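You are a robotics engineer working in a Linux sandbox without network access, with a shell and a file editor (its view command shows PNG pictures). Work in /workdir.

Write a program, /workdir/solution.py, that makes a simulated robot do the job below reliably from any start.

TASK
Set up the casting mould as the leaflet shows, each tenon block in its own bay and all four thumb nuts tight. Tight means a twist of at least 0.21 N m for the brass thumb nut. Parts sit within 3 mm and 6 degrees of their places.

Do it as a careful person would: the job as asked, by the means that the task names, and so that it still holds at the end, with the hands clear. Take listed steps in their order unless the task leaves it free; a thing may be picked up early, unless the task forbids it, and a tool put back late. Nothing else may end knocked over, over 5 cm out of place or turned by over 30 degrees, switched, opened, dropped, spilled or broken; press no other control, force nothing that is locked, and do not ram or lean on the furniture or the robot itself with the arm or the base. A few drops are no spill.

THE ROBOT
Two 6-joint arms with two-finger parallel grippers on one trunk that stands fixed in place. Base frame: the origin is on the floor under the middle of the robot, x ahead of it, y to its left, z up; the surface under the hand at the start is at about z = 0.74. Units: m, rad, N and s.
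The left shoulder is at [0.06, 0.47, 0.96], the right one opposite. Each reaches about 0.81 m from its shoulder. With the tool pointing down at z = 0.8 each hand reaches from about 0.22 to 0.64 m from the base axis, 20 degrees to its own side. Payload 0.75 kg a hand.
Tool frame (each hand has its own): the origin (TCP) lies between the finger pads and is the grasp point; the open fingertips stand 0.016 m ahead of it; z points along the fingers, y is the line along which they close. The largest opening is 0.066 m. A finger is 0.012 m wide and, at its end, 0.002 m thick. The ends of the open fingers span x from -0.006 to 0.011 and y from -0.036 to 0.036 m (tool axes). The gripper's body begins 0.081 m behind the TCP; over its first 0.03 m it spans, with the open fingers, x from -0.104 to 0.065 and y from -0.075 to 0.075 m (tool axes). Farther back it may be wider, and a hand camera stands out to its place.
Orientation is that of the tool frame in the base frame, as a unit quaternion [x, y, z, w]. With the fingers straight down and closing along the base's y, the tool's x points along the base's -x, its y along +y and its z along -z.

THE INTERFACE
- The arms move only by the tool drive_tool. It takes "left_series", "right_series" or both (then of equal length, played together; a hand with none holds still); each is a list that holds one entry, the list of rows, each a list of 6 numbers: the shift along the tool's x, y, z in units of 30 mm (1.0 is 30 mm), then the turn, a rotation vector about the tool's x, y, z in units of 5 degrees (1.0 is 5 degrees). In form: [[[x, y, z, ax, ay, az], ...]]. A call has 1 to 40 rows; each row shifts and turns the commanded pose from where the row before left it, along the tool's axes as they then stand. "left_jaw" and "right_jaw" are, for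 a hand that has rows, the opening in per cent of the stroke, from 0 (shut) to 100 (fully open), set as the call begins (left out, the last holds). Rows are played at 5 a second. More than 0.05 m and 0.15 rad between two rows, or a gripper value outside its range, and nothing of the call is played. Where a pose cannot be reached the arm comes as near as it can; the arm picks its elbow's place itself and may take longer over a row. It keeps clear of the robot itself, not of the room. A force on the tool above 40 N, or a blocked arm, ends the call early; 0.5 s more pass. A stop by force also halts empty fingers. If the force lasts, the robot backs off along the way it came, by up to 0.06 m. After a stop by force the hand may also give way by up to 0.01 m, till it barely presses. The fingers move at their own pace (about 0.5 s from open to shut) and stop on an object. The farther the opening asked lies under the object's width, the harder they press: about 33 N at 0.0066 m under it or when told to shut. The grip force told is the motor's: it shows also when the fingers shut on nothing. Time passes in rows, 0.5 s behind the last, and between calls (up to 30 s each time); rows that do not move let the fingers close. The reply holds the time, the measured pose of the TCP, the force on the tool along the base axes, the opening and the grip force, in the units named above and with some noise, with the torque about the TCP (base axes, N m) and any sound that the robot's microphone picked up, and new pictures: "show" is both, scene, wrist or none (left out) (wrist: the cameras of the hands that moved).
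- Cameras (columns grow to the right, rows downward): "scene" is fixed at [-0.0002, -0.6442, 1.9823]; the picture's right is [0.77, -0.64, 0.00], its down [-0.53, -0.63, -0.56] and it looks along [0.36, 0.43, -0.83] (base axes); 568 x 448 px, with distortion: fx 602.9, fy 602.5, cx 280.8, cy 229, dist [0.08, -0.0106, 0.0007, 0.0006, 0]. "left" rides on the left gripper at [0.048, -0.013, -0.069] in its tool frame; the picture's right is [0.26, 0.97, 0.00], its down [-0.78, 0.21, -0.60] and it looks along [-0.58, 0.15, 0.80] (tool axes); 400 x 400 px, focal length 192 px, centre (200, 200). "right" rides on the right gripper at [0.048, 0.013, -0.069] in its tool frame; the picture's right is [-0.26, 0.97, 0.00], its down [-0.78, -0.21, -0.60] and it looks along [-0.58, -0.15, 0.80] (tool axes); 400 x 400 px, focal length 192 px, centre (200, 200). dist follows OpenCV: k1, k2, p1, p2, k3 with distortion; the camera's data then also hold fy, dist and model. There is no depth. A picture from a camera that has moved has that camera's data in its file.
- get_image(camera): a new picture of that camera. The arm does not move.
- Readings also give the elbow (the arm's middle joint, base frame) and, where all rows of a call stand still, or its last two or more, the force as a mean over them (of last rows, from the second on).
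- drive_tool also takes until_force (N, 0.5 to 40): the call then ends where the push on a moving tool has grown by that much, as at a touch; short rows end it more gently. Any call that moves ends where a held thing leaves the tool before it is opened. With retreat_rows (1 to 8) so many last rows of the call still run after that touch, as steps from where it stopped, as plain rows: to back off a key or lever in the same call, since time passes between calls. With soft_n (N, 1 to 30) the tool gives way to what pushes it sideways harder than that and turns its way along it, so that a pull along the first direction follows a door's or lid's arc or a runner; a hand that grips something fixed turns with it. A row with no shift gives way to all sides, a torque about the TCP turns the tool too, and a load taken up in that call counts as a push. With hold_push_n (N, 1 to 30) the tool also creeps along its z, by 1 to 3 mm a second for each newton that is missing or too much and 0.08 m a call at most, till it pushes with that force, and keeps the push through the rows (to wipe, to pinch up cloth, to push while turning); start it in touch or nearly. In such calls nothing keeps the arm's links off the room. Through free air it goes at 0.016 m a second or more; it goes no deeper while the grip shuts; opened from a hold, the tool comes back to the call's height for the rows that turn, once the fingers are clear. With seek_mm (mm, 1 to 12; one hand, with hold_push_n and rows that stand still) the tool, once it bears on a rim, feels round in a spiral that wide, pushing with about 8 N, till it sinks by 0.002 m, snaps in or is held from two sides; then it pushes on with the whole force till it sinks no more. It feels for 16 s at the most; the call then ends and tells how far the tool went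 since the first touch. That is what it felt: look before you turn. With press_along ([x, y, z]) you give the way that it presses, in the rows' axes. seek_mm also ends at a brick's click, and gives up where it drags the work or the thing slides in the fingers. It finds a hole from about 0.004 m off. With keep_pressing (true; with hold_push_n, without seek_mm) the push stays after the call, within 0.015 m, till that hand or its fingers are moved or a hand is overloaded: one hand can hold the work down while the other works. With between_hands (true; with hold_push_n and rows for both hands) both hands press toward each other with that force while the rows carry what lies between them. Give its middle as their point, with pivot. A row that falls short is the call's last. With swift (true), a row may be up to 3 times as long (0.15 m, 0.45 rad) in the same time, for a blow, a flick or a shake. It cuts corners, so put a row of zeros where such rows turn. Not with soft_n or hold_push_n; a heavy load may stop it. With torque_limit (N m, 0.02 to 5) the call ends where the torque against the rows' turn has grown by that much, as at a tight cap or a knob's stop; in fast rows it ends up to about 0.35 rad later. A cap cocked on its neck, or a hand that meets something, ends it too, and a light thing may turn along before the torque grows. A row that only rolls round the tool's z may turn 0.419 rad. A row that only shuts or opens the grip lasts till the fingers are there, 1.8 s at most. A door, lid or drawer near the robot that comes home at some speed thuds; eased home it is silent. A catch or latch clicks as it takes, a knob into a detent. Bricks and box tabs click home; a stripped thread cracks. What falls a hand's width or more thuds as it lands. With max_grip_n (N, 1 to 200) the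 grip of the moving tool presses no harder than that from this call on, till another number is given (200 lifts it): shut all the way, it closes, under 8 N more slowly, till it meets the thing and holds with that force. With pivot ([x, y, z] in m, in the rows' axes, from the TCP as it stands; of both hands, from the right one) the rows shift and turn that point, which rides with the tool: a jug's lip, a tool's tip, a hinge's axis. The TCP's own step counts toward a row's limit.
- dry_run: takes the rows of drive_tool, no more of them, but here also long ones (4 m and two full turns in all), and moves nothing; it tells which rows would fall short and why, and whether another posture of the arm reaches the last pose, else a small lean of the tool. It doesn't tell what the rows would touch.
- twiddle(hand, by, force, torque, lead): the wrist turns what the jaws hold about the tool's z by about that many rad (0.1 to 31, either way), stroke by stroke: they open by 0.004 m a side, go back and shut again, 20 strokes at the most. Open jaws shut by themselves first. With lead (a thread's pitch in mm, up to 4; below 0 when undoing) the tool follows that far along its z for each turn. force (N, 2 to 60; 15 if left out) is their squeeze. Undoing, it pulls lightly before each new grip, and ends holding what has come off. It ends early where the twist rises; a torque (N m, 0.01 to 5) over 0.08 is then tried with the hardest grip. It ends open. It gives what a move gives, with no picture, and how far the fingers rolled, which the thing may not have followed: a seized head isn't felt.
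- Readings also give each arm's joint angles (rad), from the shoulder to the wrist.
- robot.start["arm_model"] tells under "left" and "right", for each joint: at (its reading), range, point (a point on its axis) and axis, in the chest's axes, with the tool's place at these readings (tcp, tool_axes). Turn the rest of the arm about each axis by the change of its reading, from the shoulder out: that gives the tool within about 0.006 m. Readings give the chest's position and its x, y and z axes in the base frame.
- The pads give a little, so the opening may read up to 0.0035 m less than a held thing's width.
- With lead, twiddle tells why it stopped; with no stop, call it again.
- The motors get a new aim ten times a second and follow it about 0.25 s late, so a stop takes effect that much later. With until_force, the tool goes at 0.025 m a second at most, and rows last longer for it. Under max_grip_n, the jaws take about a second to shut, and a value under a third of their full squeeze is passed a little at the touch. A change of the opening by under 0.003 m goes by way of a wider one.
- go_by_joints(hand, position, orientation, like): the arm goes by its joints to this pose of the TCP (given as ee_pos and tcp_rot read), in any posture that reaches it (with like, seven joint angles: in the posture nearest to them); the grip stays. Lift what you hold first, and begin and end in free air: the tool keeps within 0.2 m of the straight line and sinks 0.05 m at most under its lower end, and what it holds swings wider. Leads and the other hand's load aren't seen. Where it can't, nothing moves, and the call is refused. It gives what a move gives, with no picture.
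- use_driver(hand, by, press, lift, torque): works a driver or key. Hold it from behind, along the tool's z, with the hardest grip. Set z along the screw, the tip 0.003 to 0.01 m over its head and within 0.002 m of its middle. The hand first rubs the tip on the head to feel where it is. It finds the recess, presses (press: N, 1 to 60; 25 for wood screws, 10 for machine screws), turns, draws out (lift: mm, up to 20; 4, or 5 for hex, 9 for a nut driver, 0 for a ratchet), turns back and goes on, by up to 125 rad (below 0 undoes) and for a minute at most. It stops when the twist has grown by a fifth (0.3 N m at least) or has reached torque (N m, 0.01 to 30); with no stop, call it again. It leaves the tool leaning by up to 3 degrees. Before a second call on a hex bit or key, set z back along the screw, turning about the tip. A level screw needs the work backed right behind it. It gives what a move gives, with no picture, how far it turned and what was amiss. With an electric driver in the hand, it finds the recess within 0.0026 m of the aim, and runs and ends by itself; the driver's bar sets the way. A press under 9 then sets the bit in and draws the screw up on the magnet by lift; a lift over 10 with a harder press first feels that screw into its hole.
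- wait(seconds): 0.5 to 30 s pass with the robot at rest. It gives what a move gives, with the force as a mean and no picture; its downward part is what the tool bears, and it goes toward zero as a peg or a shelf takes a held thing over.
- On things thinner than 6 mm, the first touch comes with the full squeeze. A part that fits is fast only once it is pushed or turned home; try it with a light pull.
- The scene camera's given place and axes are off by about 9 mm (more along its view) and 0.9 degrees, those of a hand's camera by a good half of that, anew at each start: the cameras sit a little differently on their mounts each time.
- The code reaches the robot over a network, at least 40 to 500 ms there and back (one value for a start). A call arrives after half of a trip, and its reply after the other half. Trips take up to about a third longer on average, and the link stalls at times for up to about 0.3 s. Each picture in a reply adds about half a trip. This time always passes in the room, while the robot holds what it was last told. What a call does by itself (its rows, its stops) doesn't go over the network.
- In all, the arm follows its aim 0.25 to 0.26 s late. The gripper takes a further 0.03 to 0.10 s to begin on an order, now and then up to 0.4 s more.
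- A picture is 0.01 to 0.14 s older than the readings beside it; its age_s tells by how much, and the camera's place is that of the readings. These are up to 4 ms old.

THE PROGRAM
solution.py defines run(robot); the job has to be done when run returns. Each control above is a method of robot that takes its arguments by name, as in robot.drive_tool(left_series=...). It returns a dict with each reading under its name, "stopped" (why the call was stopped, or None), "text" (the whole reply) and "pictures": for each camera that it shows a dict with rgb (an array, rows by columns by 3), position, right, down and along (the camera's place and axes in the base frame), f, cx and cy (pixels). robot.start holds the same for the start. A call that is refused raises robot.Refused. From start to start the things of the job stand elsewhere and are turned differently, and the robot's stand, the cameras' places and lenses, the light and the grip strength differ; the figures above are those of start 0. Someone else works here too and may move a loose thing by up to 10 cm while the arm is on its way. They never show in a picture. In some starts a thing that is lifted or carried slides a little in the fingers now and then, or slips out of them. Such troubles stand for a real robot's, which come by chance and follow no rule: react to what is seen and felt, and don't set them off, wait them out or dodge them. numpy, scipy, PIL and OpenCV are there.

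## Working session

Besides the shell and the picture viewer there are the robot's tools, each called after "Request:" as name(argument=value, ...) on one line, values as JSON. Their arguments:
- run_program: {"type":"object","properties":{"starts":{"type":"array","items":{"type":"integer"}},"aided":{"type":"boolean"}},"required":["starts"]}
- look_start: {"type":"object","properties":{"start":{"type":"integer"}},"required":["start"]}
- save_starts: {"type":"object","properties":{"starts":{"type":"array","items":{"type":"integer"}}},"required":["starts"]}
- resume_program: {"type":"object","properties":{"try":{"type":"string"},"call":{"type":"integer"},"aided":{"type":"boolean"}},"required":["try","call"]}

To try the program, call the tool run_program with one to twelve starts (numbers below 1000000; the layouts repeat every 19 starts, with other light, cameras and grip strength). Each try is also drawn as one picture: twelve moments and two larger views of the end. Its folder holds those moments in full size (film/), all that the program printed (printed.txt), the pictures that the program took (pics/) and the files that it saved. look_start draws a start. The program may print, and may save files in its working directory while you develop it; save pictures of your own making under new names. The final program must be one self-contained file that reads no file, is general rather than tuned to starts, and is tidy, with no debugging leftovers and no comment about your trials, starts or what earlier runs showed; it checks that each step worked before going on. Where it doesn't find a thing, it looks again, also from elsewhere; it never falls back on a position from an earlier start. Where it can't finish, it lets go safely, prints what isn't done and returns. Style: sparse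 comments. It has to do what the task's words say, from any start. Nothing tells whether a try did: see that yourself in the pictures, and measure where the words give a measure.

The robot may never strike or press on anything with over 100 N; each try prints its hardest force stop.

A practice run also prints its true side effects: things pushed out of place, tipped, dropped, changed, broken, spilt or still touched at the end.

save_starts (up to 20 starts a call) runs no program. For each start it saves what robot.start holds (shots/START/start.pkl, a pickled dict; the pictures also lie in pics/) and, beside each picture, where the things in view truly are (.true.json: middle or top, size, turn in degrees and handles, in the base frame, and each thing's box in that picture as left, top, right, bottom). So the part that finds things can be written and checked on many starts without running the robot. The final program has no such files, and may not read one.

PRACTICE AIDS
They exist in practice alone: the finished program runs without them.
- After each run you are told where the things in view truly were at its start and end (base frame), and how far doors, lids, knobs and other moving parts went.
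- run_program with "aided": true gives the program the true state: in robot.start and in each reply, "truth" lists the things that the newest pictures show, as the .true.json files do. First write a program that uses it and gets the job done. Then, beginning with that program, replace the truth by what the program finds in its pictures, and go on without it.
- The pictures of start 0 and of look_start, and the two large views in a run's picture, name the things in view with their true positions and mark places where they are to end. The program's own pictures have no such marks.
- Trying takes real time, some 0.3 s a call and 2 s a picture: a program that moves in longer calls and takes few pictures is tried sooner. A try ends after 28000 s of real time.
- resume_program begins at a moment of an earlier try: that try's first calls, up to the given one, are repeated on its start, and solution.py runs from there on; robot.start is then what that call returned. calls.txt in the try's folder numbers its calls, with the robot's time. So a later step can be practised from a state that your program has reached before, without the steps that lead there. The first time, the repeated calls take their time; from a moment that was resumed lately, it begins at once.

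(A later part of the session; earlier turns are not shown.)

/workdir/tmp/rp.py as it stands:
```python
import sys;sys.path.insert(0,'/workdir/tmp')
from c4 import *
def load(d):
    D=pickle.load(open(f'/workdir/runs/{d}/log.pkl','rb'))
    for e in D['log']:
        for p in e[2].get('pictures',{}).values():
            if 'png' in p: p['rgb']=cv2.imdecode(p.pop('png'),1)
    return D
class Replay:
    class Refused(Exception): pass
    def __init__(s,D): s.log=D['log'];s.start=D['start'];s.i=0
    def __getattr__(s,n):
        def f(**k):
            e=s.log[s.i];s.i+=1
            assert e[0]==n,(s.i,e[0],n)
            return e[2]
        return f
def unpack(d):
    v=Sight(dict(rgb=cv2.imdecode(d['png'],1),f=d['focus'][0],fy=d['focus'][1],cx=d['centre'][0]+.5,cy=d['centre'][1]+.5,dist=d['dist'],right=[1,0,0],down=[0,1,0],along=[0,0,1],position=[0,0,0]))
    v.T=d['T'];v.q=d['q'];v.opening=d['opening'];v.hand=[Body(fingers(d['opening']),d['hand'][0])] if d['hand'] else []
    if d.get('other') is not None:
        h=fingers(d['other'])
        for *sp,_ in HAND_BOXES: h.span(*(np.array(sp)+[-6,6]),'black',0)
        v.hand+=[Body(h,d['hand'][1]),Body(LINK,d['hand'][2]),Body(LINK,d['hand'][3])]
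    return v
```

```bash
cd /workdir && sed -n 1,400p src/h_job.py
```

```text
# ---------------------------------------------------------------- the job

# Targets of the first looks, for the left hand: x, y and distance in mm; swing, tilt and roll in degrees.
SURVEY = [(-180, 300, 300, 0, 0, 0), (0, 400, 300, 0, 10, -30), (200, 320, 300, 0, 20, 0), (20, 200, 270, -30, 10, 20),
          (40, 20, 270, 10, 35, 0), (0, 20, 300, -30, 20, -35), (-30, 30, 260, 30, 10, 40), (-170, 20, 300, 20, 0, 0),
          (-190, 170, 300, 0, 0, 0)]
PECK, PITCH, TIGHT, ASTRIDE = 7 * MM, 1.25 * MM, 0.21, 42
# For entering corner first, along and across a part: how far it dips and how far short it lands (mm).
DIPS = {END_WALL: ((3, 1.7), (2, 1.8)), BAY_WALL: ((3, 1.2), (1.2, 1.8)),
        **dict.fromkeys(BLOCKS, ((2.5, 2.5), (2.5, 2.5)))}
# How far a round part is moved along the line of sight, on which it is seen worst, from one attempt to the next (mm).
GROPING = (0, 0, 0, 2.5, -2.5, 5, 1, -5, 3.5, -1, -3.5, 0, 2, -2)


def is_on_plate(part):
    return (np.abs(apply(inv(PLATE.T), part.T[:3, 3]))[:2] < PLATE.shape.high[:2]).all()


def about_pinch(cov, grip):
    """Covariance of a held part's nudge, given that of one about the point where it is pinched."""
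    J = np.eye(6)
    J[:3, 3:] = np.cross(np.eye(3), grip[:3, 3] - PINCH).T
    return J @ cov @ J.T


def squared_up(kind, grip):
    """Where a part lies in the hand once the closing fingers have centred and aligned it."""
    across = grip[1, :3]
    normal = unit(across * [1, 1, 0]) if kind.is_round else np.sign(across) * (np.abs(across) == np.abs(across).max())
    axis = np.cross(grip[:3, :3] @ normal, [0, 1, 0])
    grip = pose(PINCH, rot(unit(axis) * np.arcsin(min(norm(axis), 1)))) @ pose(-PINCH) @ grip
    grip[1, 3] = 0
    return grip @ pose(R=rot_z(np.arctan2(-grip[1, 0], grip[1, 1]) * kind.is_round))


def corner_first(kind, mouth, way, turn):
    """Poses that dip a corner of a part into its seat, slide it against the seat's corner and set the part level."""
    signs = np.array([(1, 1), (-1, -1), (1, -1), (-1, 1)][turn % 4])
    (dip, short), axes = np.array(DIPS[kind]) * MM * signs, kind.upright(mouth)[:3, :2]
    pushes = (1.0 if kind is BAY_WALL else 2.2, 2.2)
    corner = mouth[:3, 3] + axes @ (signs * kind.half[:2]) - kind.half[2] * UP
    tilt, short, push = np.cross(UP, axes @ (dip / (2 * kind.half[:2]))), axes @ short, axes @ (signs * pushes) * MM
    poses = []
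    for depth, share, tilted in ((-3, 0, 1), (-1, 0, 1), (1, 0, 1), (3, 0, 1), (4.5, 0.3, 1), (5.5, 0.65, 1),
                                 (6.5, 1, 1), (8, 1, 1), (9, 0.9, 0.7), (9, 0.7, 0.3), (9, 0.55, 0), (9, 0.5, 0)):
        step = share * (short + push) - short + (min(depth, 1 + 3 * tilted) * (way + UP) - depth * UP) * MM
        poses.append(pose(corner + step, rot(tilted * tilt)) @ pose(-corner) @ mouth)
    return poses


def stirring(mouth, way, turn):
    """Poses that set a part on its studs and stir it about while bearing down."""
    angles = 2.4 * turn + np.arange(14) * 0.9
    radii = np.sin(np.linspace(0.5, np.pi, 14)) * min(1.2 + 0.3 * turn, 3) * MM
    steps = [depth * MM * way for depth in (-3, -1, 1, 3, 5)]
    steps += [PECK * way + radius * rot_z(angle)[0] for angle, radius in zip(angles, radii)]
    return [shifted(mouth, step) for step in steps + [PECK * way - depth * MM * UP for depth in (1.5, 3)]]


class Job:
    def __init__(self, robot):
        self.robot, self.world, self.steps = robot, World(), leaflet_steps()
        self.seats = [seat for step in self.steps for seat in step]
        self.arms, self.mishap = [Arm(robot, name) for name in ('left', 'right')], np.zeros(3)
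        self.sway, self.searches = collections.defaultdict(float), collections.Counter()
        self.setbacks = (Trouble, robot.Refused, np.linalg.LinAlgError)

    # ------------------------------------------------ moving and looking

    def other(self, arm):
        return self.arms[arm is self.arms[0]]

    def loads(self, *arms):
        return [Body(arm.held.shape, arm.tool() @ arm.grip) for arm in arms if arm.held]

    def travel(self, arm, end, jaw=None):
        """Go to a posture. The other arm makes way if it is near the route, or near what lies below its end."""
        other, low = self.other(arm), arm.solve(shifted(arm.tool(end), -0.07 * UP))
        if min(room_at(arm, q, 66, other.bodies()) for q in (end, low)) > 0.025 and self.move(arm, end, jaw):
            return
        parked = self.move(other, PARKED) or self.move(arm, PARKED) and self.move(other, PARKED)
        if not (parked and self.move_round(arm, end, jaw)):
            raise Trouble(f'no clear way for the {arm.name} arm')

    def move_round(self, arm, end, jaw):
        """Go to a posture, if need be by way of the parked one. Gives whether there was a way."""
        return self.move(arm, end, jaw) or self.move(arm, PARKED) and self.move(arm, end, jaw)

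    def move(self, arm, end, jaw=None):
        """Go to a posture if there is a clear way. Gives whether there was."""
        if arm.unanchored > 120:
            with contextlib.suppress(self.robot.Refused):
                arm.anchor(arm.q - lag(arm.q, -1))
        if np.allclose(arm.wanted, end):
            return True
        other = self.other(arm)
        scene = self.world.scene() + other.bodies() + self.loads(other)
        stations = route(arm, arm.q, end, arm.opening if jaw is None else jaw, scene)
        if stations is None:
            return False
        stations = [arm.wanted] + stations
        arm.drift, arm.trim, arm.landings = np.eye(4), np.zeros(6), 0
        arm.follow([q for a, b in zip(stations, stations[1:]) for q in ramp(a, b)] + [end], jaw)
        return True

    def look(self, *arms, play=2.5):
        """Take pictures with the hands' cameras, and learn from them where the hands and the first one's load are.

        Where the plate may have slid farther than usual, the parts that hide it help to find it."""
        views, plates, scene = [], [], self.world.scene()
        clamped = play > 2.5 and all(seat.part for seat in self.steps[3])
        fitted = [seat.part for seat in self.seats if clamped and seat.part and seat.kind not in BLOCKS + [WASHER]]
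        for arm in arms:
            view, other = arm.picture(), self.other(arm)
            bodies = scene + other.bodies() + self.loads(other)
            if play > 5:
                self.seek_plate(arm, view, bodies, fitted)
            arm.add_fix(view, arm.place_view(view, bodies, play, fitted)[0])
            views, plates = views + [view], plates + [PLATE.T.copy()]
        for arm, view, plate in zip(arms, views, plates):
            view.T = PLATE.T @ inv(plate) @ view.T
            arm.drift = view.T @ inv(arm.camera(view.q)[0])
        for seat in self.seats:
            if seat.part:
                seat.part.T = seat.T
        for arm, view in zip(arms, views):
            view.hand = [Body(view.hand[0].shape, arm.tool())] + self.other(arm).bodies()
            view.sort_colours(scene + self.loads(*self.arms))
        if arms[0].held:
            self.check_hold(arms[0], views)
        for view in views:
            view.hand += self.loads(*self.arms)
        return views

    def seek_plate(self, arm, view, scene, fitted):
        """Try the plate at places all round, in case it has been shoved too far to be followed."""
        start, found = PLATE.T.copy(), []
        for x, y, yaw in itertools.product((0, -20, 20), (0, -20, 20), (0, -9, 9)):
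            PLATE.T[:] = start @ placed(x, y, 0, yaw)
            found.append((arm.place_view(view, scene, 8, fitted)[1] + 0.07 * (not found), PLATE.T.copy()))
            if found[0][0] > 0.55:
                break
        fit, T = max(found, key=lambda entry: entry[0])
        PLATE.T[:] = T if fit > 0.33 else start

    def check_hold(self, arm, views):
        """Find how the held part lies in the fingers: about as before, turned between the pads, or slid."""
        part, tool, found = arm.held, arm.tool(), []
        turn = np.kron(np.eye(2), tool[:3, :3])
        if arm.opening < arm.width - 5:
            raise Trouble(f'the {part.kind.name} has slipped out of the fingers')
        for shift, angle in ((0.9, 1.0), (1.0, 7), (4.5, 7)):
            part.T = tool @ arm.hold
            cov = about_pinch(spread((shift, 0.4, shift), (0.5, angle, 0.5)), arm.hold)
            fit = locate_body(part, views, self.world.scene() + [part], turn @ cov @ turn.T)[1]
            found.append((fit, part.kind.nearest(part.T, tool @ arm.hold)))
        best = np.argmax(self.world.judge(part, views, *zip(*found)) - np.array([0, 0.06, 0.09]) / len(views) ** 2)
        part.fit, part.T = found[best]
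        backward = part.kind is END_WALL and self.world.check_slots(part, views)
        arm.grip = inv(tool) @ part.T
        if best or backward:
            arm.hold = arm.grip

    def watch(self, arm, sights, postures, across):
        """Post the other arm where it sees some points while this one works in some postures. Gives who can look."""
        other = self.other(arm)
        scene = self.world.scene() + [body for q in postures for body in arm.bodies(q)]
        line = other.camera(other.q)[0][:3, 3] - np.mean(sights, 0)
        near = norm(line) < 0.33 and abs(unit(line) @ across) < 0.45
        if near and room_at(other, other.q, 66, scene) > 0.02 and in_sight(other, other.q, sights, scene) == 1:
            return arm, other
        swing, rolls = (12 if other.name == 'left' else -12) * DEG, np.array([0, -50, 50]) * DEG
        q = viewpoint(other, sights, (0.24, 0.28, 0.33, 0.39), scene, swing, 10 * DEG, rolls, across)
        if q is not None and self.move_round(other, q, 66):
            return arm, other
        self.move(other, PARKED)
        return (arm,)

    def overview(self):
        """The scene camera's picture, with what the dark arms hide now filled in from the first one."""
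        first = self.robot.start['pictures']['scene']['rgb']
        picture = self.robot.get_image(camera='scene')['pictures']['scene']
        lighter = cv2.blur(first.sum(2) / (picture['rgb'].sum(2) + 1.0), (3, 3)) > 1.1
        return {**picture, 'rgb': np.where(lighter[..., None], first, picture['rgb'])}

    def survey(self):
        """Find the tray, calibrate both arms on it, and find the leaflet and the parts."""
        for arm in self.arms:
            arm.anchor(PARKED)
            arm.wanted = PARKED
        tries = [(*find_tray(picture), picture) for picture in (self.overview(), self.robot.start['pictures']['scene'])]
        frame, _, picture = tries[0] if tries[0][1] > 0.8 * tries[1][1] else tries[1]
        above, ROOM.T = Sight(picture), inv(frame)
        above.T = inv(frame) @ above.T
        locate_camera(above, FURNITURE, spread(10, 0.9))
        above.sort_colours(FURNITURE)
        self.world.find_leaflet([above])
        views = []
        for arm in self.arms:
            arm.origin = inv(frame) @ arm.shoulder
        for arm, side in zip(self.arms, (1, -1)):
            taken = []
            for x, y, distance, swing, tilt, roll in SURVEY:
                q = viewpoint(arm, np.array([(x, side * y, 0)]) * MM, [distance * MM], FURNITURE,
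                              side * swing * DEG, tilt * DEG, [side * roll * DEG])
                if q is not None:
                    self.travel(arm, q, 66)
                    taken.append(arm.picture())
            if arm.calibrate(taken) < 4:
                raise Trouble(f'the {arm.name} camera does not find the tray')
            self.move(arm, PARKED)
            views += taken
        ROOM.T = shifted(ROOM.T, np.mean([arm.errors[6:9] for arm in self.arms], 0))
        for view in views:
            view.sort_colours(FURNITURE)
        self.world.find_leaflet(views + [above])
        self.world.check_racks(views + [above])
        for view in views:
            self.world.absorb(view)
        self.world.review(views)
        return views

    # ------------------------------------------------ taking and putting down

    def vacancy(self, part, *first):
        return next(seat for seat in [*first, *self.seats] if seat.kind is part.kind and not seat.part)

    def first_plan(self, parts, seat):
        """A plan for the first of some parts that can be got at, and that part; or None."""
        plans = ((plan_for(self.arms, part, self.vacancy(part, seat), self.world.scene(part)), part) for part in parts)
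        return next(((plan, part) for plan, part in plans if plan), None)

    def choose(self, seat):
        """The loose part that is easiest to bring to a seat, and the plan for it.

        Strays on the plate come first, and so does whatever hems in a part that is needed."""
        strays = [part for part in self.world.parts if part.seat is None and is_on_plate(part)]
        choice = self.first_plan(sorted(strays, key=lambda part: part.kind is seat.kind), seat)
        if choice:
            return choice
        if not self.world.loose(seat.kind) and self.searches[seat.kind] < 2:
            self.search(seat.kind)
            self.searches[seat.kind] += not self.world.loose(seat.kind)
        parts = sorted(self.world.loose(seat.kind), key=lambda part: norm(part.T[:3, 3] - seat.T[:3, 3]))
        for quick in (True, False):
            plans = [(plan_for(self.arms, part, seat, self.world.scene(part), quick), part) for part in parts]
            plans = [(plan, part) for plan, part in plans if plan and (plan.cost < 4 or not quick)]
            if plans:
                return min(plans, key=lambda entry: entry[0].cost)
        gaps = {part: clearance(apply(part.T, part.kind.skin), parts)
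                for part in self.world.parts if part.seat is None and part not in parts}
        choice = self.first_plan([part for part in sorted(gaps, key=gaps.get) if gaps[part] < 0.025], seat)
        if choice:
            return choice
        self.examine(self.world.scene(*parts), [])
        raise Trouble(f'no {seat.kind.name} is found within reach')

    def approach(self, seat):
        """Hover over a part for a seat, once a close look agrees with the plan. Gives both."""
        for _ in range(5):
            plan, part = self.choose(seat)
            expected, above = part.T, shifted(plan.tool, HOVER * UP)
            room = min(clearance(hand_at(above, jaw), self.world.scene()) for jaw in np.linspace(plan.opening, 66, 9))
            self.travel(plan.arm, plan.arm.solve(above), 66 if room > 6 * MM else plan.opening)
            view, = self.look(plan.arm)
            there = self.world.confirm(part, view)
            self.world.absorb(view, part)
            self.world.prune()
            if there and part in self.world.parts:
                part.T = part.kind.nearest(part.T, expected)
                plan.tool, change = part.T @ inv(expected) @ plan.tool, gap(expected, part.T)
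                room = hand_room(plan.tool, plan.opening, self.world.scene(), MM)
                fits = room > (-2 if plan.is_awkward else 0.2) * MM and np.isfinite(strain(plan.arm.solve(plan.tool)))
                if fits and norm(change[:3]) < 0.015 and norm(change[3:]) < 0.2:
                    return plan, part
                part.T = part.kind.upright(part.T)
        raise Trouble(f'the {seat.kind.name} is not where it seemed to be')

    def poise(self, plan, part):
        """Bring the fingertips to just above a part. Gives the height of its top and the tool's pose."""
        top = part.T[2, 3] + part.kind.depth(-part.T[:3, :3])
        over = shifted(plan.tool, (top + 5 * MM - apply(plan.tool, TIPS)[:, 2].min()) * UP)
        plan.arm.set_jaw(plan.opening, 1)
        plan.arm.land(over, TIPS, 1.2 * MM, 4)
        return top, over

    def shove(self, plan, part):
        """Slide a part along. The fingertip begins slowly and bearing down, so as to drop into a narrow gap."""
        arm, way = plan.arm, unit(plan.shove)
        self.poise(plan, part)
        for along, lower, step in ((-1, 0, 4), (-1, 5, 2.5), (6, 5, 1), (10, 2, 2)):
            arm.glide(shifted(plan.tool, (along * way - lower * UP) * MM), step * MM)
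        part.T, part.views, part.misses = shifted(part.T, plan.shove), [], 0
        arm.glide(shifted(plan.tool, plan.shove + 3 * MM * way - 2 * MM * UP), 4 * MM)
        arm.glide(shifted(plan.tool, plan.shove + HOVER * UP), 7 * MM)

    def take(self, plan, part):
        """Get the fingers down round a part, close them, lift it and look how it is held."""
        arm, kind = plan.arm, part.kind
        part.misses += 1
        top, over = self.poise(plan, part)

        def height():
            return apply(arm.tool(), PINCH)[2] - apply(plan.tool, PINCH)[2]

        spare = np.clip(top - apply(plan.tool, PINCH)[2] - 2.5 * MM, 2.5 * MM, 7 * MM)
        for tries, highest in enumerate((2.5 * MM, spare, spare)):
            arm.glide(plan.tool, 4 * MM)
            if height() > 0.7 * MM:
                arm.press(min(height(), 4 * MM))
            if plan.is_awkward:
                arm.press(np.clip(2 * height(), 0, 6 * MM))
                break
            astray = arm.miss(shifted(plan.tool, height() * UP), TIPS)
            if astray < (2.1 + 0.7 * tries) * MM and -2.5 * MM < height() < highest:
                break
            if height() > spare + 2.5 * MM or tries == 2:
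                raise Trouble(f'the fingers did not get down round the {kind.name}')
            arm.landings = 1
            arm.correct(plan.tool)
            arm.glide(over, 6 * MM)
            arm.descend(over)
        tool = arm.tool()
        arm.set_jaw(0, 3)
        if not plan.width - 4.5 < arm.opening < plan.opening - 4:
            arm.set_jaw(plan.opening)
            raise Trouble(f'the fingers did not close on the {kind.name}')
        self.world.parts.remove(part)
        arm.held, arm.width, part.misses = part, plan.width, 0
        arm.hold = arm.grip = squared_up(kind, inv(tool) @ part.T)
        arm.rise(HOVER + 0.015 * is_on_plate(part), 9 * MM)
        self.look(arm)

    def hand_over(self, giver, seat):
        """Pass a part that lay flat to the other hand, which takes it by its faces. Gives whether that can fit it."""
        taker, part, width = self.other(giver), giver.held, 2 * seat.kind.half[1] / MM
        where, grasp, direct = meeting(giver, taker, seat, self.world.scene())
        self.travel(giver, giver.solve(where @ inv(giver.grip)))
        standoff = taker.solve(where @ grasp @ pose(-0.06 * UP))
        if not self.move_round(taker, standoff, width + 22):
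            raise Trouble(f'no clear way for the {taker.name} arm')
        self.look(giver, taker)
        tool = giver.tool() @ giver.grip @ grasp
        taker.land(tool @ pose(-0.025 * UP), TIPS, 2 * MM, 3, way=tool[:3, 2])
        taker.glide(tool, 5 * MM)
        grip = inv(taker.tool()) @ giver.tool() @ giver.grip
        taker.set_jaw(0, 3)
        if not width - 4.5 < taker.opening < width + 4:
            taker.set_jaw(width + 22)
            taker.glide(tool @ pose(-0.06 * UP), 8 * MM)
            raise Trouble(f'the other hand did not close on the {part.kind.name}')
        giver.held, taker.held, taker.width = None, part, width
        taker.hold = taker.grip = squared_up(part.kind, grip)
        giver.set_jaw(66, 3)
        giver.glide(giver.tool(giver.wanted) @ pose(-0.07 * UP), 8 * MM)
        self.look(taker, giver)
        return direct

    def let_go(self, arm, opening, rise=HOVER):
        """Open the fingers and lift them clear. Gives the part, which is in the world again."""
        part = arm.held
        part.T, part.views, part.racked = arm.tool() @ arm.grip, [], False
        arm.relax()
        arm.set_jaw(opening)
        arm.held = None
        self.world.parts.append(part)
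        arm.rise(rise)
        return part

    def put_down(self, arm, stop):
        """Set the held part on a free spot, as near as may be to the pose `stop`."""
        kind = arm.held.kind
        site = staging_site([arm], kind, self.world.scene(), 0.6 * MM, inv(arm.grip)[None])
        if stop is not None:
            site.cost[0, :, 0] += [norm(gap(stop, kind.nearest(T, stop)) * np.repeat([60, 8], 3)) for T in site.poses]
        k = site.best(0, 0, arm.width) if len(site.poses) else None
        if k is None:
            raise Trouble(f'no place to put the {kind.name} down')
        self.travel(arm, arm.solve(shifted(site.tool(k, 0), 0.025 * UP)))
        self.look(arm)
        tool = site.poses[k] @ inv(arm.grip)
        arm.land(shifted(tool, 6 * MM * UP), TIPS, 2 * MM, 2)
        arm.press(0.009)
        part = self.let_go(arm, site.allows(k, 0))
        part.T = kind.upright(lying_flat(kind, part.T, Ground(self.world.scene(part), part.T[:3, 3])))

    # ------------------------------------------------ fitting

    def sunk(self, arm, seat):
        """How far the corners of the held part's underside are past the mouth of its seat."""
        kind = seat.kind
        underside = kind.half * CORNERS[::2] * ((0.4, 0.4, 1) if kind.is_round else 1)
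        corners = apply(kind.upright(arm.tool() @ arm.grip), underside)
        return seat.T[2, 3] - kind.half[2] + seat.entry - corners[:, 2]

    def follow_slots(self, seat, views):
        """The end walls have play in their grooves: aim a bay wall at its slots as they stand."""
        ends = []
        for end in self.steps[1]:
```

```bash
cd /workdir && grep -v "look#" runs/043_start2090/trace.txt | sed 's/, /,/g' | cut -c1-220 | head -72 | tail -45; cat tmp/x_drop2.py; cat tmp/sn.py; cat tmp/tru.py
```

```text
84 t136  land [4.2,1.8,2.2]
85 t138   peck 1 [-0.6,1.2,-3.7][0.5,-0.2,0.0]
86 t138   sunk [5.2,5.0,4.8,4.6]
86 t138   in [5.2,5.0,4.8,4.6]
90 t143  SEATED green tenon block at (0,47) mm on the plate [0.68,0.71][1.18,1.21] 
90 t143 SNAP red tenon block at (-46,47) mm on the plate
90 t143 plan red tenon block [-131.0,-424.0,4.0] tilt0 right c1.3 lean30 [-10.0,0.0,7.0] direct
92 t149  confirm True fit0.60 [0.2,0.1,-0.0][0.0,0.0,-0.1]
95 t154  land [5.0,0.4]
99 t159  taken [0.1,-0.3,-1.2][-0.1,0.2,0.0]
99 t159 insert red tenon block at (-46,47) mm on the plate
102 t167   sunk [-24.4,-24.1,-25.0,-24.7]
105 t173  land [2.6,1.7,1.1]
106 t176   peck 1 [0.1,1.0,-4.3][0.4,0.1,-0.3]
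107 t176   sunk [5.1,5.1,4.8,4.8]
107 t176   in [5.1,5.1,4.8,4.8]
111 t180  SEATED red tenon block at (-46,47) mm on the plate [0.72,0.72][1.19,1.2] 
111 t180 SNAP end wall at (0,-83) mm on the plate
111 t180 plan end wall [133.0,255.0,23.0] tilt0 left c3.4 lean20 [8.0,0.0,15.0] stop
113 t198  confirm True fit0.41 [-0.1,-0.3,0.0][-0.1,-0.0,-0.1]
115 t201  land [1.0]
122 t210  taken [0.8,-0.8,-0.6][-0.1,-0.6,0.1]
122 t210 put down
126 t223  land [0.9]
130 t228 SNAP end wall at (0,-83) mm on the plate
130 t228 plan bay wall [77.0,66.0,100.0] tilt66 left c3.0 lean65 [55.0,-0.0,-7.0] direct
132 t234  confirm True fit0.21 [-9.3,-18.6,-8.8][12.3,-0.2,-22.7]
132 t234 plan bay wall [68.0,47.0,91.0] tilt68 left c3.4 lean57 [63.0,0.0,-7.0] direct
135 t238  confirm True fit0.28 [47.5,-52.6,-25.1][3.9,-41.7,-93.5]
135 t238 plan end wall [-225.0,-42.0,11.0] tilt0 right c0.4 lean10 [-8.0,-0.0,8.0] direct
138 t248  confirm True fit0.58 [1.6,0.8,0.2][0.1,0.2,-0.1]
140 t251  land [0.8]
144 t256  taken [-0.2,-0.2,-1.4][-0.8,0.1,-0.1]
144 t256 insert end wall at (0,-83) mm on the plate
147 t266  watch 2 [-47.0,146.0,194.0]
149 t266   sunk [-19.6,-19.4,-15.1,-14.9]
151 t270  land [3.0,0.9]
152 t272   peck 1 [-0.6,-0.3,-4.7][-0.2,-0.3,0.0]
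154 t272   sunk [4.9,5.0,4.2,4.3]
154 t272   in [4.9,5.0,4.2,4.3]
159 t277  SEATED end wall at (0,-83) mm on the plate [0.56,0.55][0.64,0.63] 
159 t277 SNAP end wall at (0,83) mm on the plate
159 t277 plan end wall [196.0,324.0,11.0] tilt0 left c17.0 lean16 [-0.0,-0.0,6.0] stop
161 t295  confirm True fit0.51 [1.1,-0.3,-0.5][-0.1,0.1,-0.2]
166 t304  land [2.4,2.3,2.0,1.5]
G['cap']=2300
_move,_follow=Job.move,Arm.follow
def move(job,arm,end,jaw=None):
    G['carry']=bool(arm.held) and G.pop('fresh',False)
    try: return _move(job,arm,end,jaw)
    finally: G['carry']=False
def follow(arm,path,jaw=None,**k):
    rng=G['rng']
    if G.get('carry') and arm.held and arm.held.kind in LONG and len(path)>=4 and G['drops'][arm.held.kind]<2 and G['R'].time<1600 and rng.random()<0.4:
        G['carry']=False;G['drops'][arm.held.kind]+=1
        n=int(round(len(path)*max(0,rng.uniform(-0.1,0.6))))
        if n: _follow(arm,path[:n],jaw,**k)
        T=arm.tool()@arm.grip;note('DROP',arm.held.kind.name,mm(T[:3,3],0))
        arm.set_jaw(min(66,arm.width+12),2);arm.set_jaw(0,2)
        raise Trouble('dropped for practice')
    return _follow(arm,path,jaw,**k)
Job.move,Arm.follow=move,follow
hook(Job,'take',after=lambda *a:G.update(fresh=True))
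hook(World,'review',after=lambda s,r,v,P=None:P and note(' reviewed',P[0].kind.name,P[0] in s.parts,mm(P[0].T[:3,3],0),'tilt%.0f fit%.2f'%(tilt_of(P[0].T)/DEG,P[0].fit),len(v)))
def body(job):
    G['rng']=np.random.default_rng(int(abs(sum(job.robot.start['left_ee_pos']))*1e5)+int(job.robot.start['pictures']['left']['rgb'].sum()%1000));G['drops']=collections.Counter()
    job.survey()
    job.to_do0=job.to_do
    job.to_do=lambda:[t for t in job.to_do0() if t[0]==job.fill and not t[1].kind.is_round]
    job.assemble()
    snap(job,'end')
    job.withdraw()
def run(robot): session(robot,body)
import sys;sys.path.insert(0,'/workdir/tmp')
from rp import *
def restore_job(run,call=None):
    S=pickle.load(open(f'/workdir/runs/{run}/snaps.pkl','rb'));S=pickle.loads(S[call or max(S)])
    class R: Refused=KeyError;start={**S['start'],'pictures':S['cams']}
    job=Job(R);PLATE.T[:]=S.get('plate',np.eye(4));LEAFLET.T,ROOM.T=S['leaflet'],S['room']
    def up(d):
        p=Part(KINDS[d['kind']],d['T']);p.__dict__.update({k:v for k,v in d.items() if k!='kind'});return p
    job.world.parts=P=[up(d) for d in S['parts']]
    for s,(d,k) in zip(job.seats,S['seats']):
        if k is not None: s.place=d['place'];s.part=P[k];P[k].seat=s
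    for a,d in zip(job.arms,S['arms']): a.__dict__.update(d);a.held=d['held'] and up(d['held'])
    return job
import pickle,sys
L=pickle.load(open(f'/workdir/runs/{sys.argv[1]}/log.pkl','rb'))['log'];last=None
for i in range(int(sys.argv[2]),int(sys.argv[3])):
    n,k,c=L[i][:3]
    T=[(t['centre'],t['yaw'],t['tilt']) for t in c.get('truth',[]) if sys.argv[4] in t['name']]
    x=[l for l in c['text'].split('\n') if not l.startswith(('left','right','time','chest'))] if n!='get_image' else []
    if T!=last or x: print(i+1,n[:5],T,x)
    last=T
```

```bash
cd /workdir && cat src/g_plan.py
```

```text
# ---------------------------------------------------------------- planning

# The wall on the left and the plate that carries the arms, in the base frame.
ROOM = Body(Shape().span((0, 1000), (640, 800), (700, 1400), 'none').span((-200, 196), (-700, 700), (700, 846), 'none'))
HANDS = {}
FOREARM_POINTS = np.array(list(itertools.product((-35, 35), (-35, 35), range(0, 301, 50)))) * MM


def hand_at(T, opening):
    key = int(round(opening))
    if key not in HANDS:
        HANDS[key] = hand_points(key)
    return apply(T, HANDS[key])


def leaning(heading, tilt, roll=0.0):
    return rot_z(heading) @ rot_y(-tilt) @ DOWN @ rot_z(roll)


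def room_at(arm, q, opening, scene, most=0.03):
    """Clearance of the hand and its load in a posture."""
    T = arm.tool(q)
    points = np.vstack([hand_at(T, opening), apply(arm.links(q)[1], FOREARM_POINTS)])
    if arm.held:
        points = np.vstack([points, apply(T @ arm.grip, np.vstack([arm.held.kind.rim, arm.held.kind.skin]))])
    return clearance(points, scene + [ROOM], most)


def route(arm, start, end, opening, scene, margin=0.025):
    """Postures that lead from one to another clear of everything, or None."""
    ends = [room_at(arm, q, opening, scene) for q in (start, end)]
    places = [arm.tool(q)[:3, 3] for q in (start, end)]

    def is_clear(a, b):
        for q in ramp(a, b, 0.018):
            away = [norm(arm.tool(q)[:3, 3] - place) for place in places]
            wanted = min(margin, *(room - 3 * MM + 0.15 * d for room, d in zip(ends, away)))
            if room_at(arm, q, opening, scene, wanted + MM) < wanted:
                return False
        return True

    def drawn_in(q, share):
        return np.r_[q[0], q[1:3] + share * (PARKED[1:3] + [0.2, 0.3] - q[1:3]), q[3:]]

    def raised(q, angle):
        return q - [0, angle, 0, 0, 0, 0]

    middle = (start + end) / 2
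    ways = [[]] + [[raised(middle, a)] for a in (0.08, 0.2, 0.35)]
    ways += [[raised(start, a), raised(end, a)] for a in (0.1, 0.2, 0.35)]
    for share, a in itertools.product((0.25, 0.5, 1.0), (0.0, 0.15, 0.4)):
        ways += [[drawn_in(raised(q, a), share) for q in vias] for vias in ([middle], [start, end])]
        ways += [[raised(start, a), drawn_in(start, share), drawn_in(end, share), raised(end, a)]] * (a > 0)
    for vias in ways:
        stations = [start] + vias + [end]
        if all(is_clear(a, b) for a, b in zip(stations, stations[1:])):
            return stations[1:]
    return None


def in_sight(arm, q, sights, scene):
    """The share of some points that the hand's camera would see from a posture."""
    camera = arm.camera(q)[0]
    local = apply(inv(camera), sights)
    framed = (np.abs(local[:, 0]) < 0.8 * local[:, 2]) & (np.abs(local[:, 1] + 0.4 * local[:, 2]) < 0.48 * local[:, 2])
    return np.mean(framed & (cast(scene, camera[:3, 3], sights - camera[:3, 3])[0] > 1 - 0.012 / local[:, 2]))


def viewpoint(arm, sights, distances, scene, swing=0.0, tilt=10 * DEG, rolls=(0.0,), across=np.zeros(3)):
    """A posture from which the hand's camera sees some points, looking across a direction if it can, or None."""
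    target, camera = np.mean(sights, 0), nudged(arm.mount, arm.errors[12:])
    toward = target - arm.base[:3, 3]
    swings, tilts, rolls, distances = np.array(list(itertools.product(
        np.arange(-90, 91, 15) * DEG, np.arange(-30, 61, 10) * DEG, rolls, distances))).T
    R = np.array([leaning(np.arctan2(toward[1], toward[0]) + a, b, c) for a, b, c in zip(swings, tilts, rolls)])
    spots = apply(camera, distances[:, None] * unit(np.array([0, -0.3, 1])))
    poses = poses_of(target - np.einsum('nij,nj->ni', R, spots), R)
    q = arm.solve(poses)
    cost = strain(q) + 2 * (swings - swing) ** 2 + 2 * (tilts - tilt) ** 2 + 0.3 * rolls ** 2
    cost += 12 * (distances - distances.min()) + 5 * (unit(target - (poses @ camera)[:, :3, 3]) @ across) ** 2
    best = (np.inf, None)
    for k in np.argsort(cost)[:250]:
        if cost[k] >= best[0]:
            break
        if room_at(arm, q[k], 66, scene) > 0.028:
            seen = in_sight(arm, q[k], sights, scene)
            if seen and cost[k] + 5 * (1 - seen) < best[0]:
                best = (cost[k] + 5 * (1 - seen), q[k])
    return best[1]


BULK = hand_points(10)[ConvexHull(hand_points(10)).vertices]
SKEWS = list(itertools.product((0, -7, 7), repeat=2))
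STUD_TOPS = np.array([(x, y, STUD_TOP - down) for x, y in STUDS for down in (2, 12, 22)]) * MM
HOVER = 0.045


class Grasps:
    """The ways to hold a kind of part: the tool's poses in the part's frame, the widths in mm, and costs."""

    def __init__(self, kind):
        rows = []
        for axis, along, across in self.pinches(kind):
            long, short = (k for k in range(3) if k != axis)
            closing, step = np.eye(3)[axis], 5 if kind.is_round else 10
            for sign, angle in itertools.product((1,) if kind.is_round else (1, -1), np.arange(0, 360, step) * DEG):
                ahead = rot(closing * angle) @ np.eye(3)[short]
                R = np.column_stack([np.cross(sign * closing, ahead), sign * closing, ahead])
                for u, w in itertools.product(along, across):
                    point = (u * np.eye(3)[long] + w * np.eye(3)[short]) * MM
                    if kind is NUT or w * ahead[short] <= 0 and (kind not in BLOCKS or u * ahead[long] <= 0):
                        shallow = (w - 2.8) / 2.5 if kind is NUT else w * MM / kind.half[short]
                        cost = 0.35 * (u / (12 if kind in BLOCKS else 30)) ** 2 + 0.5 * shallow ** 2
                        rows.append((pose(point - R @ PINCH, R), 2 * kind.half[axis] / MM, cost))
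        self.tools, self.widths, self.costs = (np.array(column) for column in zip(*rows))

    @staticmethod
    def pinches(kind):
        """For each axis that the fingers may close along: where they may pinch, along and across the part (mm)."""
        def both(*values):
            return sorted({sign * value for value in values for sign in (1, -1)})

        if kind in BLOCKS:
            return [(0, both(0, 7), both(0, 7)), (1, both(0, 10), both(0, 7)), (2, both(0, 10), both(0, 7))]
        return {END_WALL: [(1, both(0, 8, 39, 47, 54), both(8, 15))],
                BAY_WALL: [(1, both(0, 12, 24, 36, 46, 55, 63), both(7, 14))],
                BAR: [(1, both(0, 15, 30, 45), both(0, 1.5, 3))],
                WASHER: [(1, [0], both(0, 1.5, 3))],
                NUT: [(1, [0], [0, 2, 4])]}[kind]


GRASPS = {kind: Grasps(kind) for kind in KINDS}


def spun(kind, T):
    return [T @ pose(R=rot_z(a * DEG)) for a in range(0, 360, 10 if kind.is_round else 360)]


def hand_room(T, opening, scene, most):
    """Clearance of the hand, where the bulk behind the fingers needs four times as much as they do."""
    points = hand_at(np.eye(4), opening)
    near = points[:, 2] > -0.035
    points = apply(T, points)
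    room = clearance(points[near], scene, most)
    if room > -3 * MM:
        stud_tops = clearance(apply(PLATE.T, STUD_TOPS), [Body(HAND_BULK, T)], 4 * abs(most) + 4 * MM) - 3 * MM
        bulk = clearance(points[~near], scene, min(stud_tops, 4 * abs(most)))
        room = min(room, bulk, bulk / 4)
    return room


class Site:
    """Poses that a part may have, and what it costs each arm to be there with each grasp."""

    def __init__(self, arms, kind, poses, surcharges, scene, gaps, rise, margin, tools=None, skews=SKEWS[:1], sag=0.0):
        self.kind, self.scene, self.gaps, self.margin, self.sag = kind, scene + [ROOM], gaps, margin, sag
        self.widths, self.known, self.lifts = GRASPS[kind].widths, {}, np.arange(0, rise + MM, 0.015)
        self.tools = GRASPS[kind].tools if tools is None else tools
        twists = np.array([pose(PINCH) @ pose(R=rot(np.array([a, 0, b]) * DEG)) @ pose(-PINCH) for a, b in skews])
        self.poses, self.twists = np.repeat(poses, len(skews), 0), np.tile(twists, (len(poses), 1, 1))
        surcharges = np.add.outer(surcharges * np.ones(len(poses)), 0.15 * norm(skews, axis=1)).ravel()
        self.cost = np.full((len(arms), len(self.poses), len(self.tools)), np.inf, np.float32)
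        for k, (where, twist) in enumerate(zip(self.poses, self.twists)):
            T = where @ self.tools @ twist
            bottom = where[2, 3] - kind.depth(where[:3, :3])
            lean = np.arccos(-T[:, 2, 2].clip(-1, 1))
            fine = (lean < 66 * DEG) & ((T[:, 2, :3] @ TIPS.T).min(1) + T[:, 2, 3] > bottom - (tools is not None))
            fine &= (T[:, 2, :3] @ BULK.T).min(1) + T[:, 2, 3] > TABLE_Z
            low, high = T[fine], T[fine] + pose(rise * UP) - np.eye(4)
            for a, arm in enumerate(arms):
                self.cost[a, k, fine] = (np.maximum(strain(arm.solve(low)), strain(arm.solve(high)))
                                         + 0.6 * lean[fine] ** 2 + surcharges[k])

    def tool(self, k, n):
        return self.poses[k] @ self.tools[n] @ self.twists[k]

    def allows(self, k, n, width=None):
        """The widest opening that leaves the hand room on its way down, or 0; then that grasp is struck off."""
        if (k, n) not in self.known:
            T, width, margin = shifted(self.tool(k, n), -self.sag * UP), width or self.widths[n], self.margin
            scene = self.scene + [Body(self.kind.shape, self.poses[k])]
            fits = hand_room(T, width, self.scene, margin) >= margin
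            openings = [min(width + 2 * side, 66) for side in self.gaps if fits]
            self.known[k, n] = next((opening for opening in openings if all(
                hand_room(shifted(T, lift * UP), opening, scene, margin) >= margin for lift in self.lifts)), 0)
            if not self.known[k, n]:
                self.cost[:, k, n] = np.inf
        return self.known[k, n]

    def best(self, a, n, width=None):
        """The cheapest pose that an arm can serve with a grasp, or None."""
        while np.isfinite(self.cost[a, :, n].min()):
            k = self.cost[a, :, n].argmin()
            if self.allows(k, n, width):
                return k
        return None


def seat_site(arms, seat, scene, margin, tools=None):
    """The poses in which a part may be let go: in its seat, or far enough in to slide the rest of the way."""
    kind, poses, surcharges = seat.kind, [], []
    ways = {BAY_WALL: [(29, 0), (31, 4), (31, -4), (34, 6), (34, -6), (36, 8), (36, -8)],
            BAR: [(0, 0), (3, 0), (8, 0)], WASHER: [(0, 0), (2, 0), (6, 0)]}
    for drop, tilt in ways.get(kind, [(0, 0), (1.5, 0)]):
        middle = pose(((seat.entry + drop * MM) / 2 - kind.half[2]) * UP)
        T = seat.T @ middle @ pose(R=rot_x(tilt * DEG)) @ inv(middle) @ pose(drop * MM * UP)
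        alike = [same for turn in kind.turns for same in spun(kind, T @ turn)]
        poses += alike
        surcharges += [abs(drop - 29 * (kind is BAY_WALL)) / 12 + abs(tilt) / 8] * len(alike)
    sag = 2.5 * MM * (margin > MM and not kind.is_round)
    return Site(arms, kind, poses, np.array(surcharges), scene, (6, 4, 2.5), 0.03, margin, tools, sag=sag)


def staging_site(arms, kind, scene, margin, tools=None):
    """Free, level places where a part can be put down to be taken anew."""
    rests = [turn[:3, :3] for turn in kind.turns]
    if kind in BLOCKS:
        rests = [rot_x(a * DEG) for a in range(0, 360, 90)]
    elif kind is NUT:
        rests += [rot_y(np.pi / 2), rot_y(-np.pi / 2)]
    options = [(R, 2.0 * (kind.is_round and abs(R[2, 2]) < 0.5), kind.depth(R)) for R in rests]
    if tools is not None:
        as_held = [leaning(0, tilt * DEG) @ tools[0, :3, :3].T for tilt in (0, 25, 50)]
        options += [(R, 4 + 150 * kind.depth(R), kind.depth(R)) for R in as_held]
        tips = apply(tools[0], TIPS)
        options = [(R, cost, max(depth, margin + MM - (tips @ R[2]).min())) for R, cost, depth in options]
    spots = [(x, y) for y in (-40, 40, -120, 120, -200, 200, -290, 290) for x in (-185, -225)]
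    spots += [(x, y) for y in (-290, 250) for x in (-50, 40)]
    things, parts = [body for body in scene if body is not TABLE], [body for body in scene if isinstance(body, Part)]
    poses, surcharges, used = [], [], []
    for spot in np.array(spots) * MM:
        level = level_under(np.r_[spot, 0.2], FURNITURE)
        if len(used) > 6 or any(norm(spot - other) < 0.06 for other in used):
            continue
        for yaw, (R, cost, depth) in itertools.product(range(0, 360, 30), options):
            T = pose((*spot, level + depth), rot_z(yaw * DEG) @ R)
            outline = apply(T, kind.rim)
            outline[:, 2] = level + 0.008
            if (outline[:, 0].min() > -0.29 and clearance(outline, things, 0.02) > (0.018 if level < -MM else 0.007)
                    and clearance(outline, parts) > 0.02):
                poses, surcharges = poses + [T], surcharges + [cost]
        used += [spot] * any(np.allclose(T[:2, 3], spot) for T in poses)
    return Site(arms, kind, np.reshape(poses, (-1, 4, 4)), np.array(surcharges), scene, (8, 5), HOVER, margin, tools)


class Plan:
    """The first leg of a part's way: who takes it how, and whether to its seat or a stop. Or it is only shoved."""

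    def __init__(self, cost, arm, tool, width, opening, direct=False, stop=None, shove=None):
        self.cost, self.arm, self.tool, self.width, self.opening = cost, arm, tool, width, opening
        self.direct, self.stop, self.shove, self.is_awkward = direct, stop, shove, cost > 10


def direct_plan(arms, source, target, costs):
    total = source.cost.min(1) + 1.5 * target.cost.min(1) + costs
    while np.isfinite(total.min()):
        a, n = np.unravel_index(total.argmin(), total.shape)
        k = source.best(a, n) if target.best(a, n) is not None else None
        cost = source.cost[a, :, n].min() + 1.5 * target.cost[a, :, n].min() + costs[n]
        if k is not None and cost <= total[a, n]:
            return Plan(cost, arms[a], source.tool(k, n), source.widths[n], source.allows(k, n), True)
        total[a, n] = cost if k is not None else np.inf
    return None


def staged_plan(arms, source, staging, target, costs, stops):
    """The cheapest way to the seat with so many stops on the table."""
    for site in (source, target):
        if all([site.best(a, n) is None for a, n in np.argwhere(np.isfinite(site.cost.min(1)))]):
            return None
    while len(staging.poses):
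        holding, resting = [1.5 * target.cost.min(1) + costs], []
        for _ in range(stops):
            resting.append((staging.cost + holding[-1][:, None]).min((0, 2)) + 2.0)
            holding.append((staging.cost + resting[-1][:, None]).min(1) + 0.5 * costs)
        total = source.cost.min(1) + holding.pop()
        if not np.isfinite(total.min()):
            break
        first = a, n = np.unravel_index(total.argmin(), total.shape)
        visits = []
        while resting:
            k = (staging.cost[a, :, n] + resting.pop()).argmin()
            visits.append((k, n))
            a, n = np.unravel_index((staging.cost[:, k] + holding.pop()).argmin(), total.shape)
            visits.append((k, n))
        if all([staging.allows(*visit) for visit in visits]):
            (a, n), k = first, source.best(*first)
            return Plan(total.min(), arms[a], source.tool(k, n), source.widths[n], source.allows(k, n),
                        stop=staging.poses[visits[0][0]])
    return None


def awkward_plan(arms, part, scene):
    """A shallow or askew hold on a part that no regular grasp reaches, to carry it to a better place."""
    kind, plans = part.kind, []
    arm = min(arms, key=lambda arm: norm(arm.base[:3, 3] - part.T[:3, 3]))
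    outward = part.T[:3, 3] - arm.base[:3, 3]
    pad = np.array([(x, 0, z) for x in np.linspace(-2, 7, 5) for z in (15.5, 13, 10, 7)]) * MM

    def hold(x, axis):
        R = rot_z(x[0]) @ rot_x(x[1]) @ leaning(0, x[2], np.pi * (x[6] > 0))
        closing = R[:, 1] @ part.T[:3, :3]
        normal = unit(closing * [1, 1, 0]) if kind.is_round else np.eye(3)[axis]
        T = pose(apply(part.T, x[3:6] - normal * (x[3:6] @ normal)) - R @ PINCH, R)
        skew, width = np.arccos(min(abs(closing @ normal), 1)), 2 * kind.half[axis] / MM
        return T, normal, skew, width, min(width + 9 + 40 * skew, 66)

    def bite(T, normal, side):
        """How far the pad on one side reaches over the face that it is to press on (mm)."""
        points = apply(inv(part.T) @ T, pad + [0, side, 0])
        inside = kind.half - np.abs(points)
        if kind.is_round:
            return np.minimum(inside[:, 2], 0.6 * kind.half[0] - np.abs(points @ np.cross(UP, normal))).max() / MM
        return inside[:, normal == 0].min(1).max() / MM

    def merit(x, axis):
        T, normal, skew, _, opening = hold(x, axis)
        q, depth = arm.solve(T), min(bite(T, normal, side * kind.half[axis]) for side in (-0.7, 0.7))
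        beyond = np.maximum(q - UPPER, LOWER - q) + 0.015
        flaws = 200 * beyond.clip(0).sum() + 2 * max(3.5 - depth, 0) + 30 * max(skew - 0.45, 0)
        value = 0.3 * min(depth, 6) - 3 * skew - 20 * norm(x[3:6]) - 0.5 * x[2] ** 2 - flaws
        if flaws > 8:
            return value - 8
        room = min(hand_room(T, opening, scene + [ROOM, part], 2 * MM), hand_room(T, opening - 8, scene, 2 * MM)) / MM
        return value + min(room, 4 * room)

    for axis in [1] if kind.is_round else [k for k in range(3) if kind.half[k] < 0.025 and abs(part.T[2, k]) < 0.7]:
        for _ in range(3):
            x, value = climb(lambda swarm: np.array([merit(x, axis) for x in swarm]),
                             (np.arctan2(outward[1], outward[0]), 0, 0.55, *(0.6 * kind.half * part.T[2, :3]), -0.7),
                             np.array([0.7, 0.2, 0.25, *(0.45 * kind.half), 1]), 600, 9)
            T, _, _, width, opening = hold(x, axis)
            headroom = min(hand_room(shifted(T, lift * MM * UP), opening, scene, MM) for lift in (15, 30, 45))
            if value > -2 and headroom > -MM and np.isfinite(strain(arm.solve(T))):
                plans.append(Plan(20 - value, arm, T, width, opening))
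    return min(plans, key=lambda plan: plan.cost, default=None)


def shove_goal(arms, part, way, scene):
    """The shortest slide in one direction that leaves a part easy to grasp, and its cost; or None."""
    kind, level, outline = part.kind, level_under(part.T[:3, 3], scene), apply(part.T, part.kind.rim)
    outline[:, 2] = outline[:, 2].clip(level + 5 * MM)
    room = clearance(outline, scene + [ROOM], 2 * MM) - (3 if kind in LONG else 1) * MM
    for length in np.arange(1, 16) * 0.01:
        T = shifted(part.T, length * way)
        blocked = clearance(outline + length * way, scene + [ROOM], 2 * MM) < room
        if blocked or abs(level_under(T[:3, 3], scene) - level) > 2 * MM:
            break
        if round(length * 100) % 3 == 0:
            site = Site(arms, kind, spun(kind, shifted(T, -0.012 * way))[::2], 0, scene, (9, 6), HOVER, 1.4 * MM)
            costs = site.cost + GRASPS[kind].costs
            for _, k, n in np.argwhere(costs < 2.4)[np.argsort(costs[costs < 2.4])[:150]]:
                if site.allows(k, n):
                    return length * way, costs[:, k, n].min() + 20 * length
    return None


def rakes(part, way):
    """Tool poses that set a fingertip behind a part, each after its cost and with the jaw's opening."""
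    across, heading, rim = np.cross(UP, way), np.arctan2(way[1], way[0]), apply(part.T, part.kind.rim)
    for share in (0, -0.25, 0.25, -0.5, 0.5):
        eye = part.T[:3, 3] + share * np.ptp(rim @ across) / 2 * across - 0.2 * way
        (distance,), _, (normal,), _ = cast([part], eye, way[None])
        if normal @ way > -0.75:
            continue
        edge = eye + distance * way
        edge[2] = rim[norm((rim - edge)[:, :2], axis=1) < 0.025, 2].max()
        for side, tilt, opening in itertools.product((-1, 1), np.arange(-55, 56, 10) * DEG, (66, 0)):
            R = leaning(heading + side * np.pi / 2, tilt)
            corner = min(TIPS @ R.T, key=lambda tip: tip[2]) - opening / 2 * MM * way
            cost = 3 * share ** 2 + 4 * (1 + normal @ way) + tilt ** 2 + 0.5 * (not opening)
            for depth, behind in itertools.product((3, 4.5, 7), (1, 2, 4, 7)):
                yield cost + 6 / depth + 1 / behind, pose(edge - (behind * way + depth * UP) * MM - corner, R), opening


def shove_plan(arms, part, scene):
    """A stroke of one fingertip that slides a part out of a tight spot, or None."""
    best = (np.inf, None)
    for heading in np.arange(0, 360, 15) * DEG:
        way = rot_z(heading + yaw_of(part.T) * (not part.kind.is_round))[:, 0]
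        options = list(rakes(part, way))
        goal = options and shove_goal(arms, part, way, scene)
        if not goal:
            continue
        (shift, onward), (costs, tools, openings) = goal, map(np.array, zip(*options))
        stations = (0 * way, 0.5 * shift, shift, HOVER * UP)
        for arm in arms:
            total = costs + onward + np.max([strain(arm.solve(tools + pose(step) - np.eye(4))) for step in stations], 0)
            for k in np.argsort(total)[:400]:
                if total[k] >= best[0]:
                    break
                T, opening = tools[k], openings[k]
                later = (hand_room(shifted(T, step), opening, scene + [ROOM], MM) > 0.5 * MM for step in stations[1:])
                if hand_room(T, opening, scene + [ROOM, part], MM) > 0.5 * MM and all(later):
                    best = (total[k], Plan(22 if part.kind is NUT else 18, arm, T, 0, opening, shove=shift))
    return best[1]


def plan_for(arms, part, seat, scene, quick=False):
    """How to begin bringing a part to its seat, or None. A dear direct way is weighed against ways with stops."""
    kind, costs = part.kind, GRASPS[part.kind].costs
    shove = part.misses > (3 if kind is NUT else 1) and shove_plan(arms, part, scene)
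    if shove:
        return shove
    for margin in (1.4 * MM, 0.6 * MM):
        source = Site(arms, kind, spun(kind, part.T), 0, scene, (9, 6, 4), HOVER, margin, skews=SKEWS)
        target = seat_site(arms, seat, scene, margin)
        plans = [direct_plan(arms, source, target, costs)]
        if quick:
            return plans[0]
        if plans[0] is None or plans[0].cost > 4:
            staging = staging_site(arms, kind, scene, margin)
            for stops in (1, 2, 3):
                if stops == 1 or not any(plans):
                    plans.append(staged_plan(arms, source, staging, target, costs, stops))
        if any(plans):
            return min(filter(None, plans), key=lambda plan: plan.cost)
    plans = filter(None, [awkward_plan(arms, part, scene), shove_plan(arms, part, scene)])
    return min(plans, key=lambda plan: plan.cost, default=None)


def meeting(giver, taker, seat, scene):
    """The pose in which a held part is to pass to the other hand, and that hand's grasp in the part's frame."""
    kind, grasps, middle = seat.kind, GRASPS[seat.kind], (giver.base[:3, 3] + taker.base[:3, 3]) / 2
    poses = np.array([pose(middle + (x, 0, z), rot_z(yaw * DEG) @ rot_y(pitch * DEG) @ rot_x(roll * DEG))
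                      for x, z, yaw, pitch, roll in itertools.product(
                          (0.24, 0.29), (-0.12, -0.06), (-30, 0, 30, 150, 180, 210), (0, -25, 25), range(45, 360, 90))])
    q = giver.solve(poses @ inv(giver.grip))
    costs = strain(q) + 10 * poses[:, 2, 3] + 3 * poses[:, 2, 0] ** 2
    roomy = [k for k in np.argsort(costs)[:60] if np.isfinite(costs[k]) and room_at(giver, q[k], 66, scene) > 0.02][:24]
    site = Site([taker], kind, poses[roomy], costs[roomy], scene, (11,), 0, 3 * MM)
    target, staging = seat_site([taker], seat, scene, 1.4 * MM), staging_site([taker], kind, scene, 1.4 * MM)
    hand = [Body(hand_shape(66), inv(giver.grip))]

    def onward():
        return np.minimum(target.cost[0].min(0), 4 + staging.cost[0].min(0, initial=np.inf))

    while roomy:
        before = onward()
        total = site.cost[0] + 3 * grasps.costs + before
        k, n = np.unravel_index(total.argmin(), total.shape)
        if not np.isfinite(total[k, n]):
            break
        standoff = taker.solve(site.tool(k, n) @ pose(-0.06 * UP))
        if min(clearance(hand_at(grasps.tools[n], grasps.widths[n] + extra), hand) for extra in (0, 22)) < 7 * MM:
            site.cost[0, :, n] = np.inf
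        elif strain(standoff) > 1.5 or room_at(taker, standoff, 66, scene + giver.bodies(q[roomy[k]])) < 0.015:
            site.cost[0, k, n] = np.inf
        elif site.allows(k, n):
            if target.best(0, n) is None and len(staging.poses):
                staging.best(0, n)
            if onward()[n] == before[n]:
                return site.poses[k], grasps.tools[n], target.cost[0, :, n].min() < 6
    raise Trouble(f'the {kind.name} cannot be passed to the other hand')


class Stroke:
    """The longest clockwise sweep that an arm can make round a nut, leaning its hand where the nut is far off."""

    STEP = 7.5 * DEG

    def __init__(self, arms, seat, scene):
        self.seat, self.veer, self.idle = seat, np.zeros(3), 0.0
        options = self.arcs(arms, scene, 1.6, 0.7, 2 * MM) or self.arcs(arms, scene, 2.5, 0.55, 0.5 * MM)
        if not options:
            raise Trouble('no hand has room to turn the nut')
        _, self.arm, self.long, outward = max(options, key=lambda option: option[0])
        last = min(max(outward, 5), len(self.long) - 1)
        self.short = self.long[max(last - 5, 0):last + 1]

    def arcs(self, arms, scene, most_strain, least_bend, margin):
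        """The sweeps that are within reach and clear, each with its merit, its arm and where it points outward."""
        options, lower = [], self.seat.place[2, 3] - (NUT_DOWN - 2) * MM
        for arm, lean in itertools.product(arms, np.arange(0, 69, 4) * DEG):
            outward = self.seat.T[:3, 3] - arm.base[:3, 3]
            heading = np.arctan2(outward[1], outward[0])
            attitudes = np.array([leaning(heading - k * self.STEP, lean) for k in range(-12, 13)])
            tools = self.tools(attitudes)
            q = arm.solve(tools)
            fine = [reached and hand_room(shifted(T, -lower * UP), 44, scene, 3 * MM) > margin
                    for reached, T in zip((strain(q) < most_strain) & (q[:, 2] > least_bend), tools)]
            for arc in (list(steps) for clear, steps in itertools.groupby(range(25), fine.__getitem__) if clear):
                if len(arc) > 4:
                    options.append((len(arc) - 3 * lean - 2 * strain(q[arc]).mean(), arm, attitudes[arc], 12 - arc[0]))
        return options

    def tools(self, attitudes):
        return poses_of(self.seat.T[:3, 3] + 4 * MM * UP - attitudes @ PINCH, attitudes)
```

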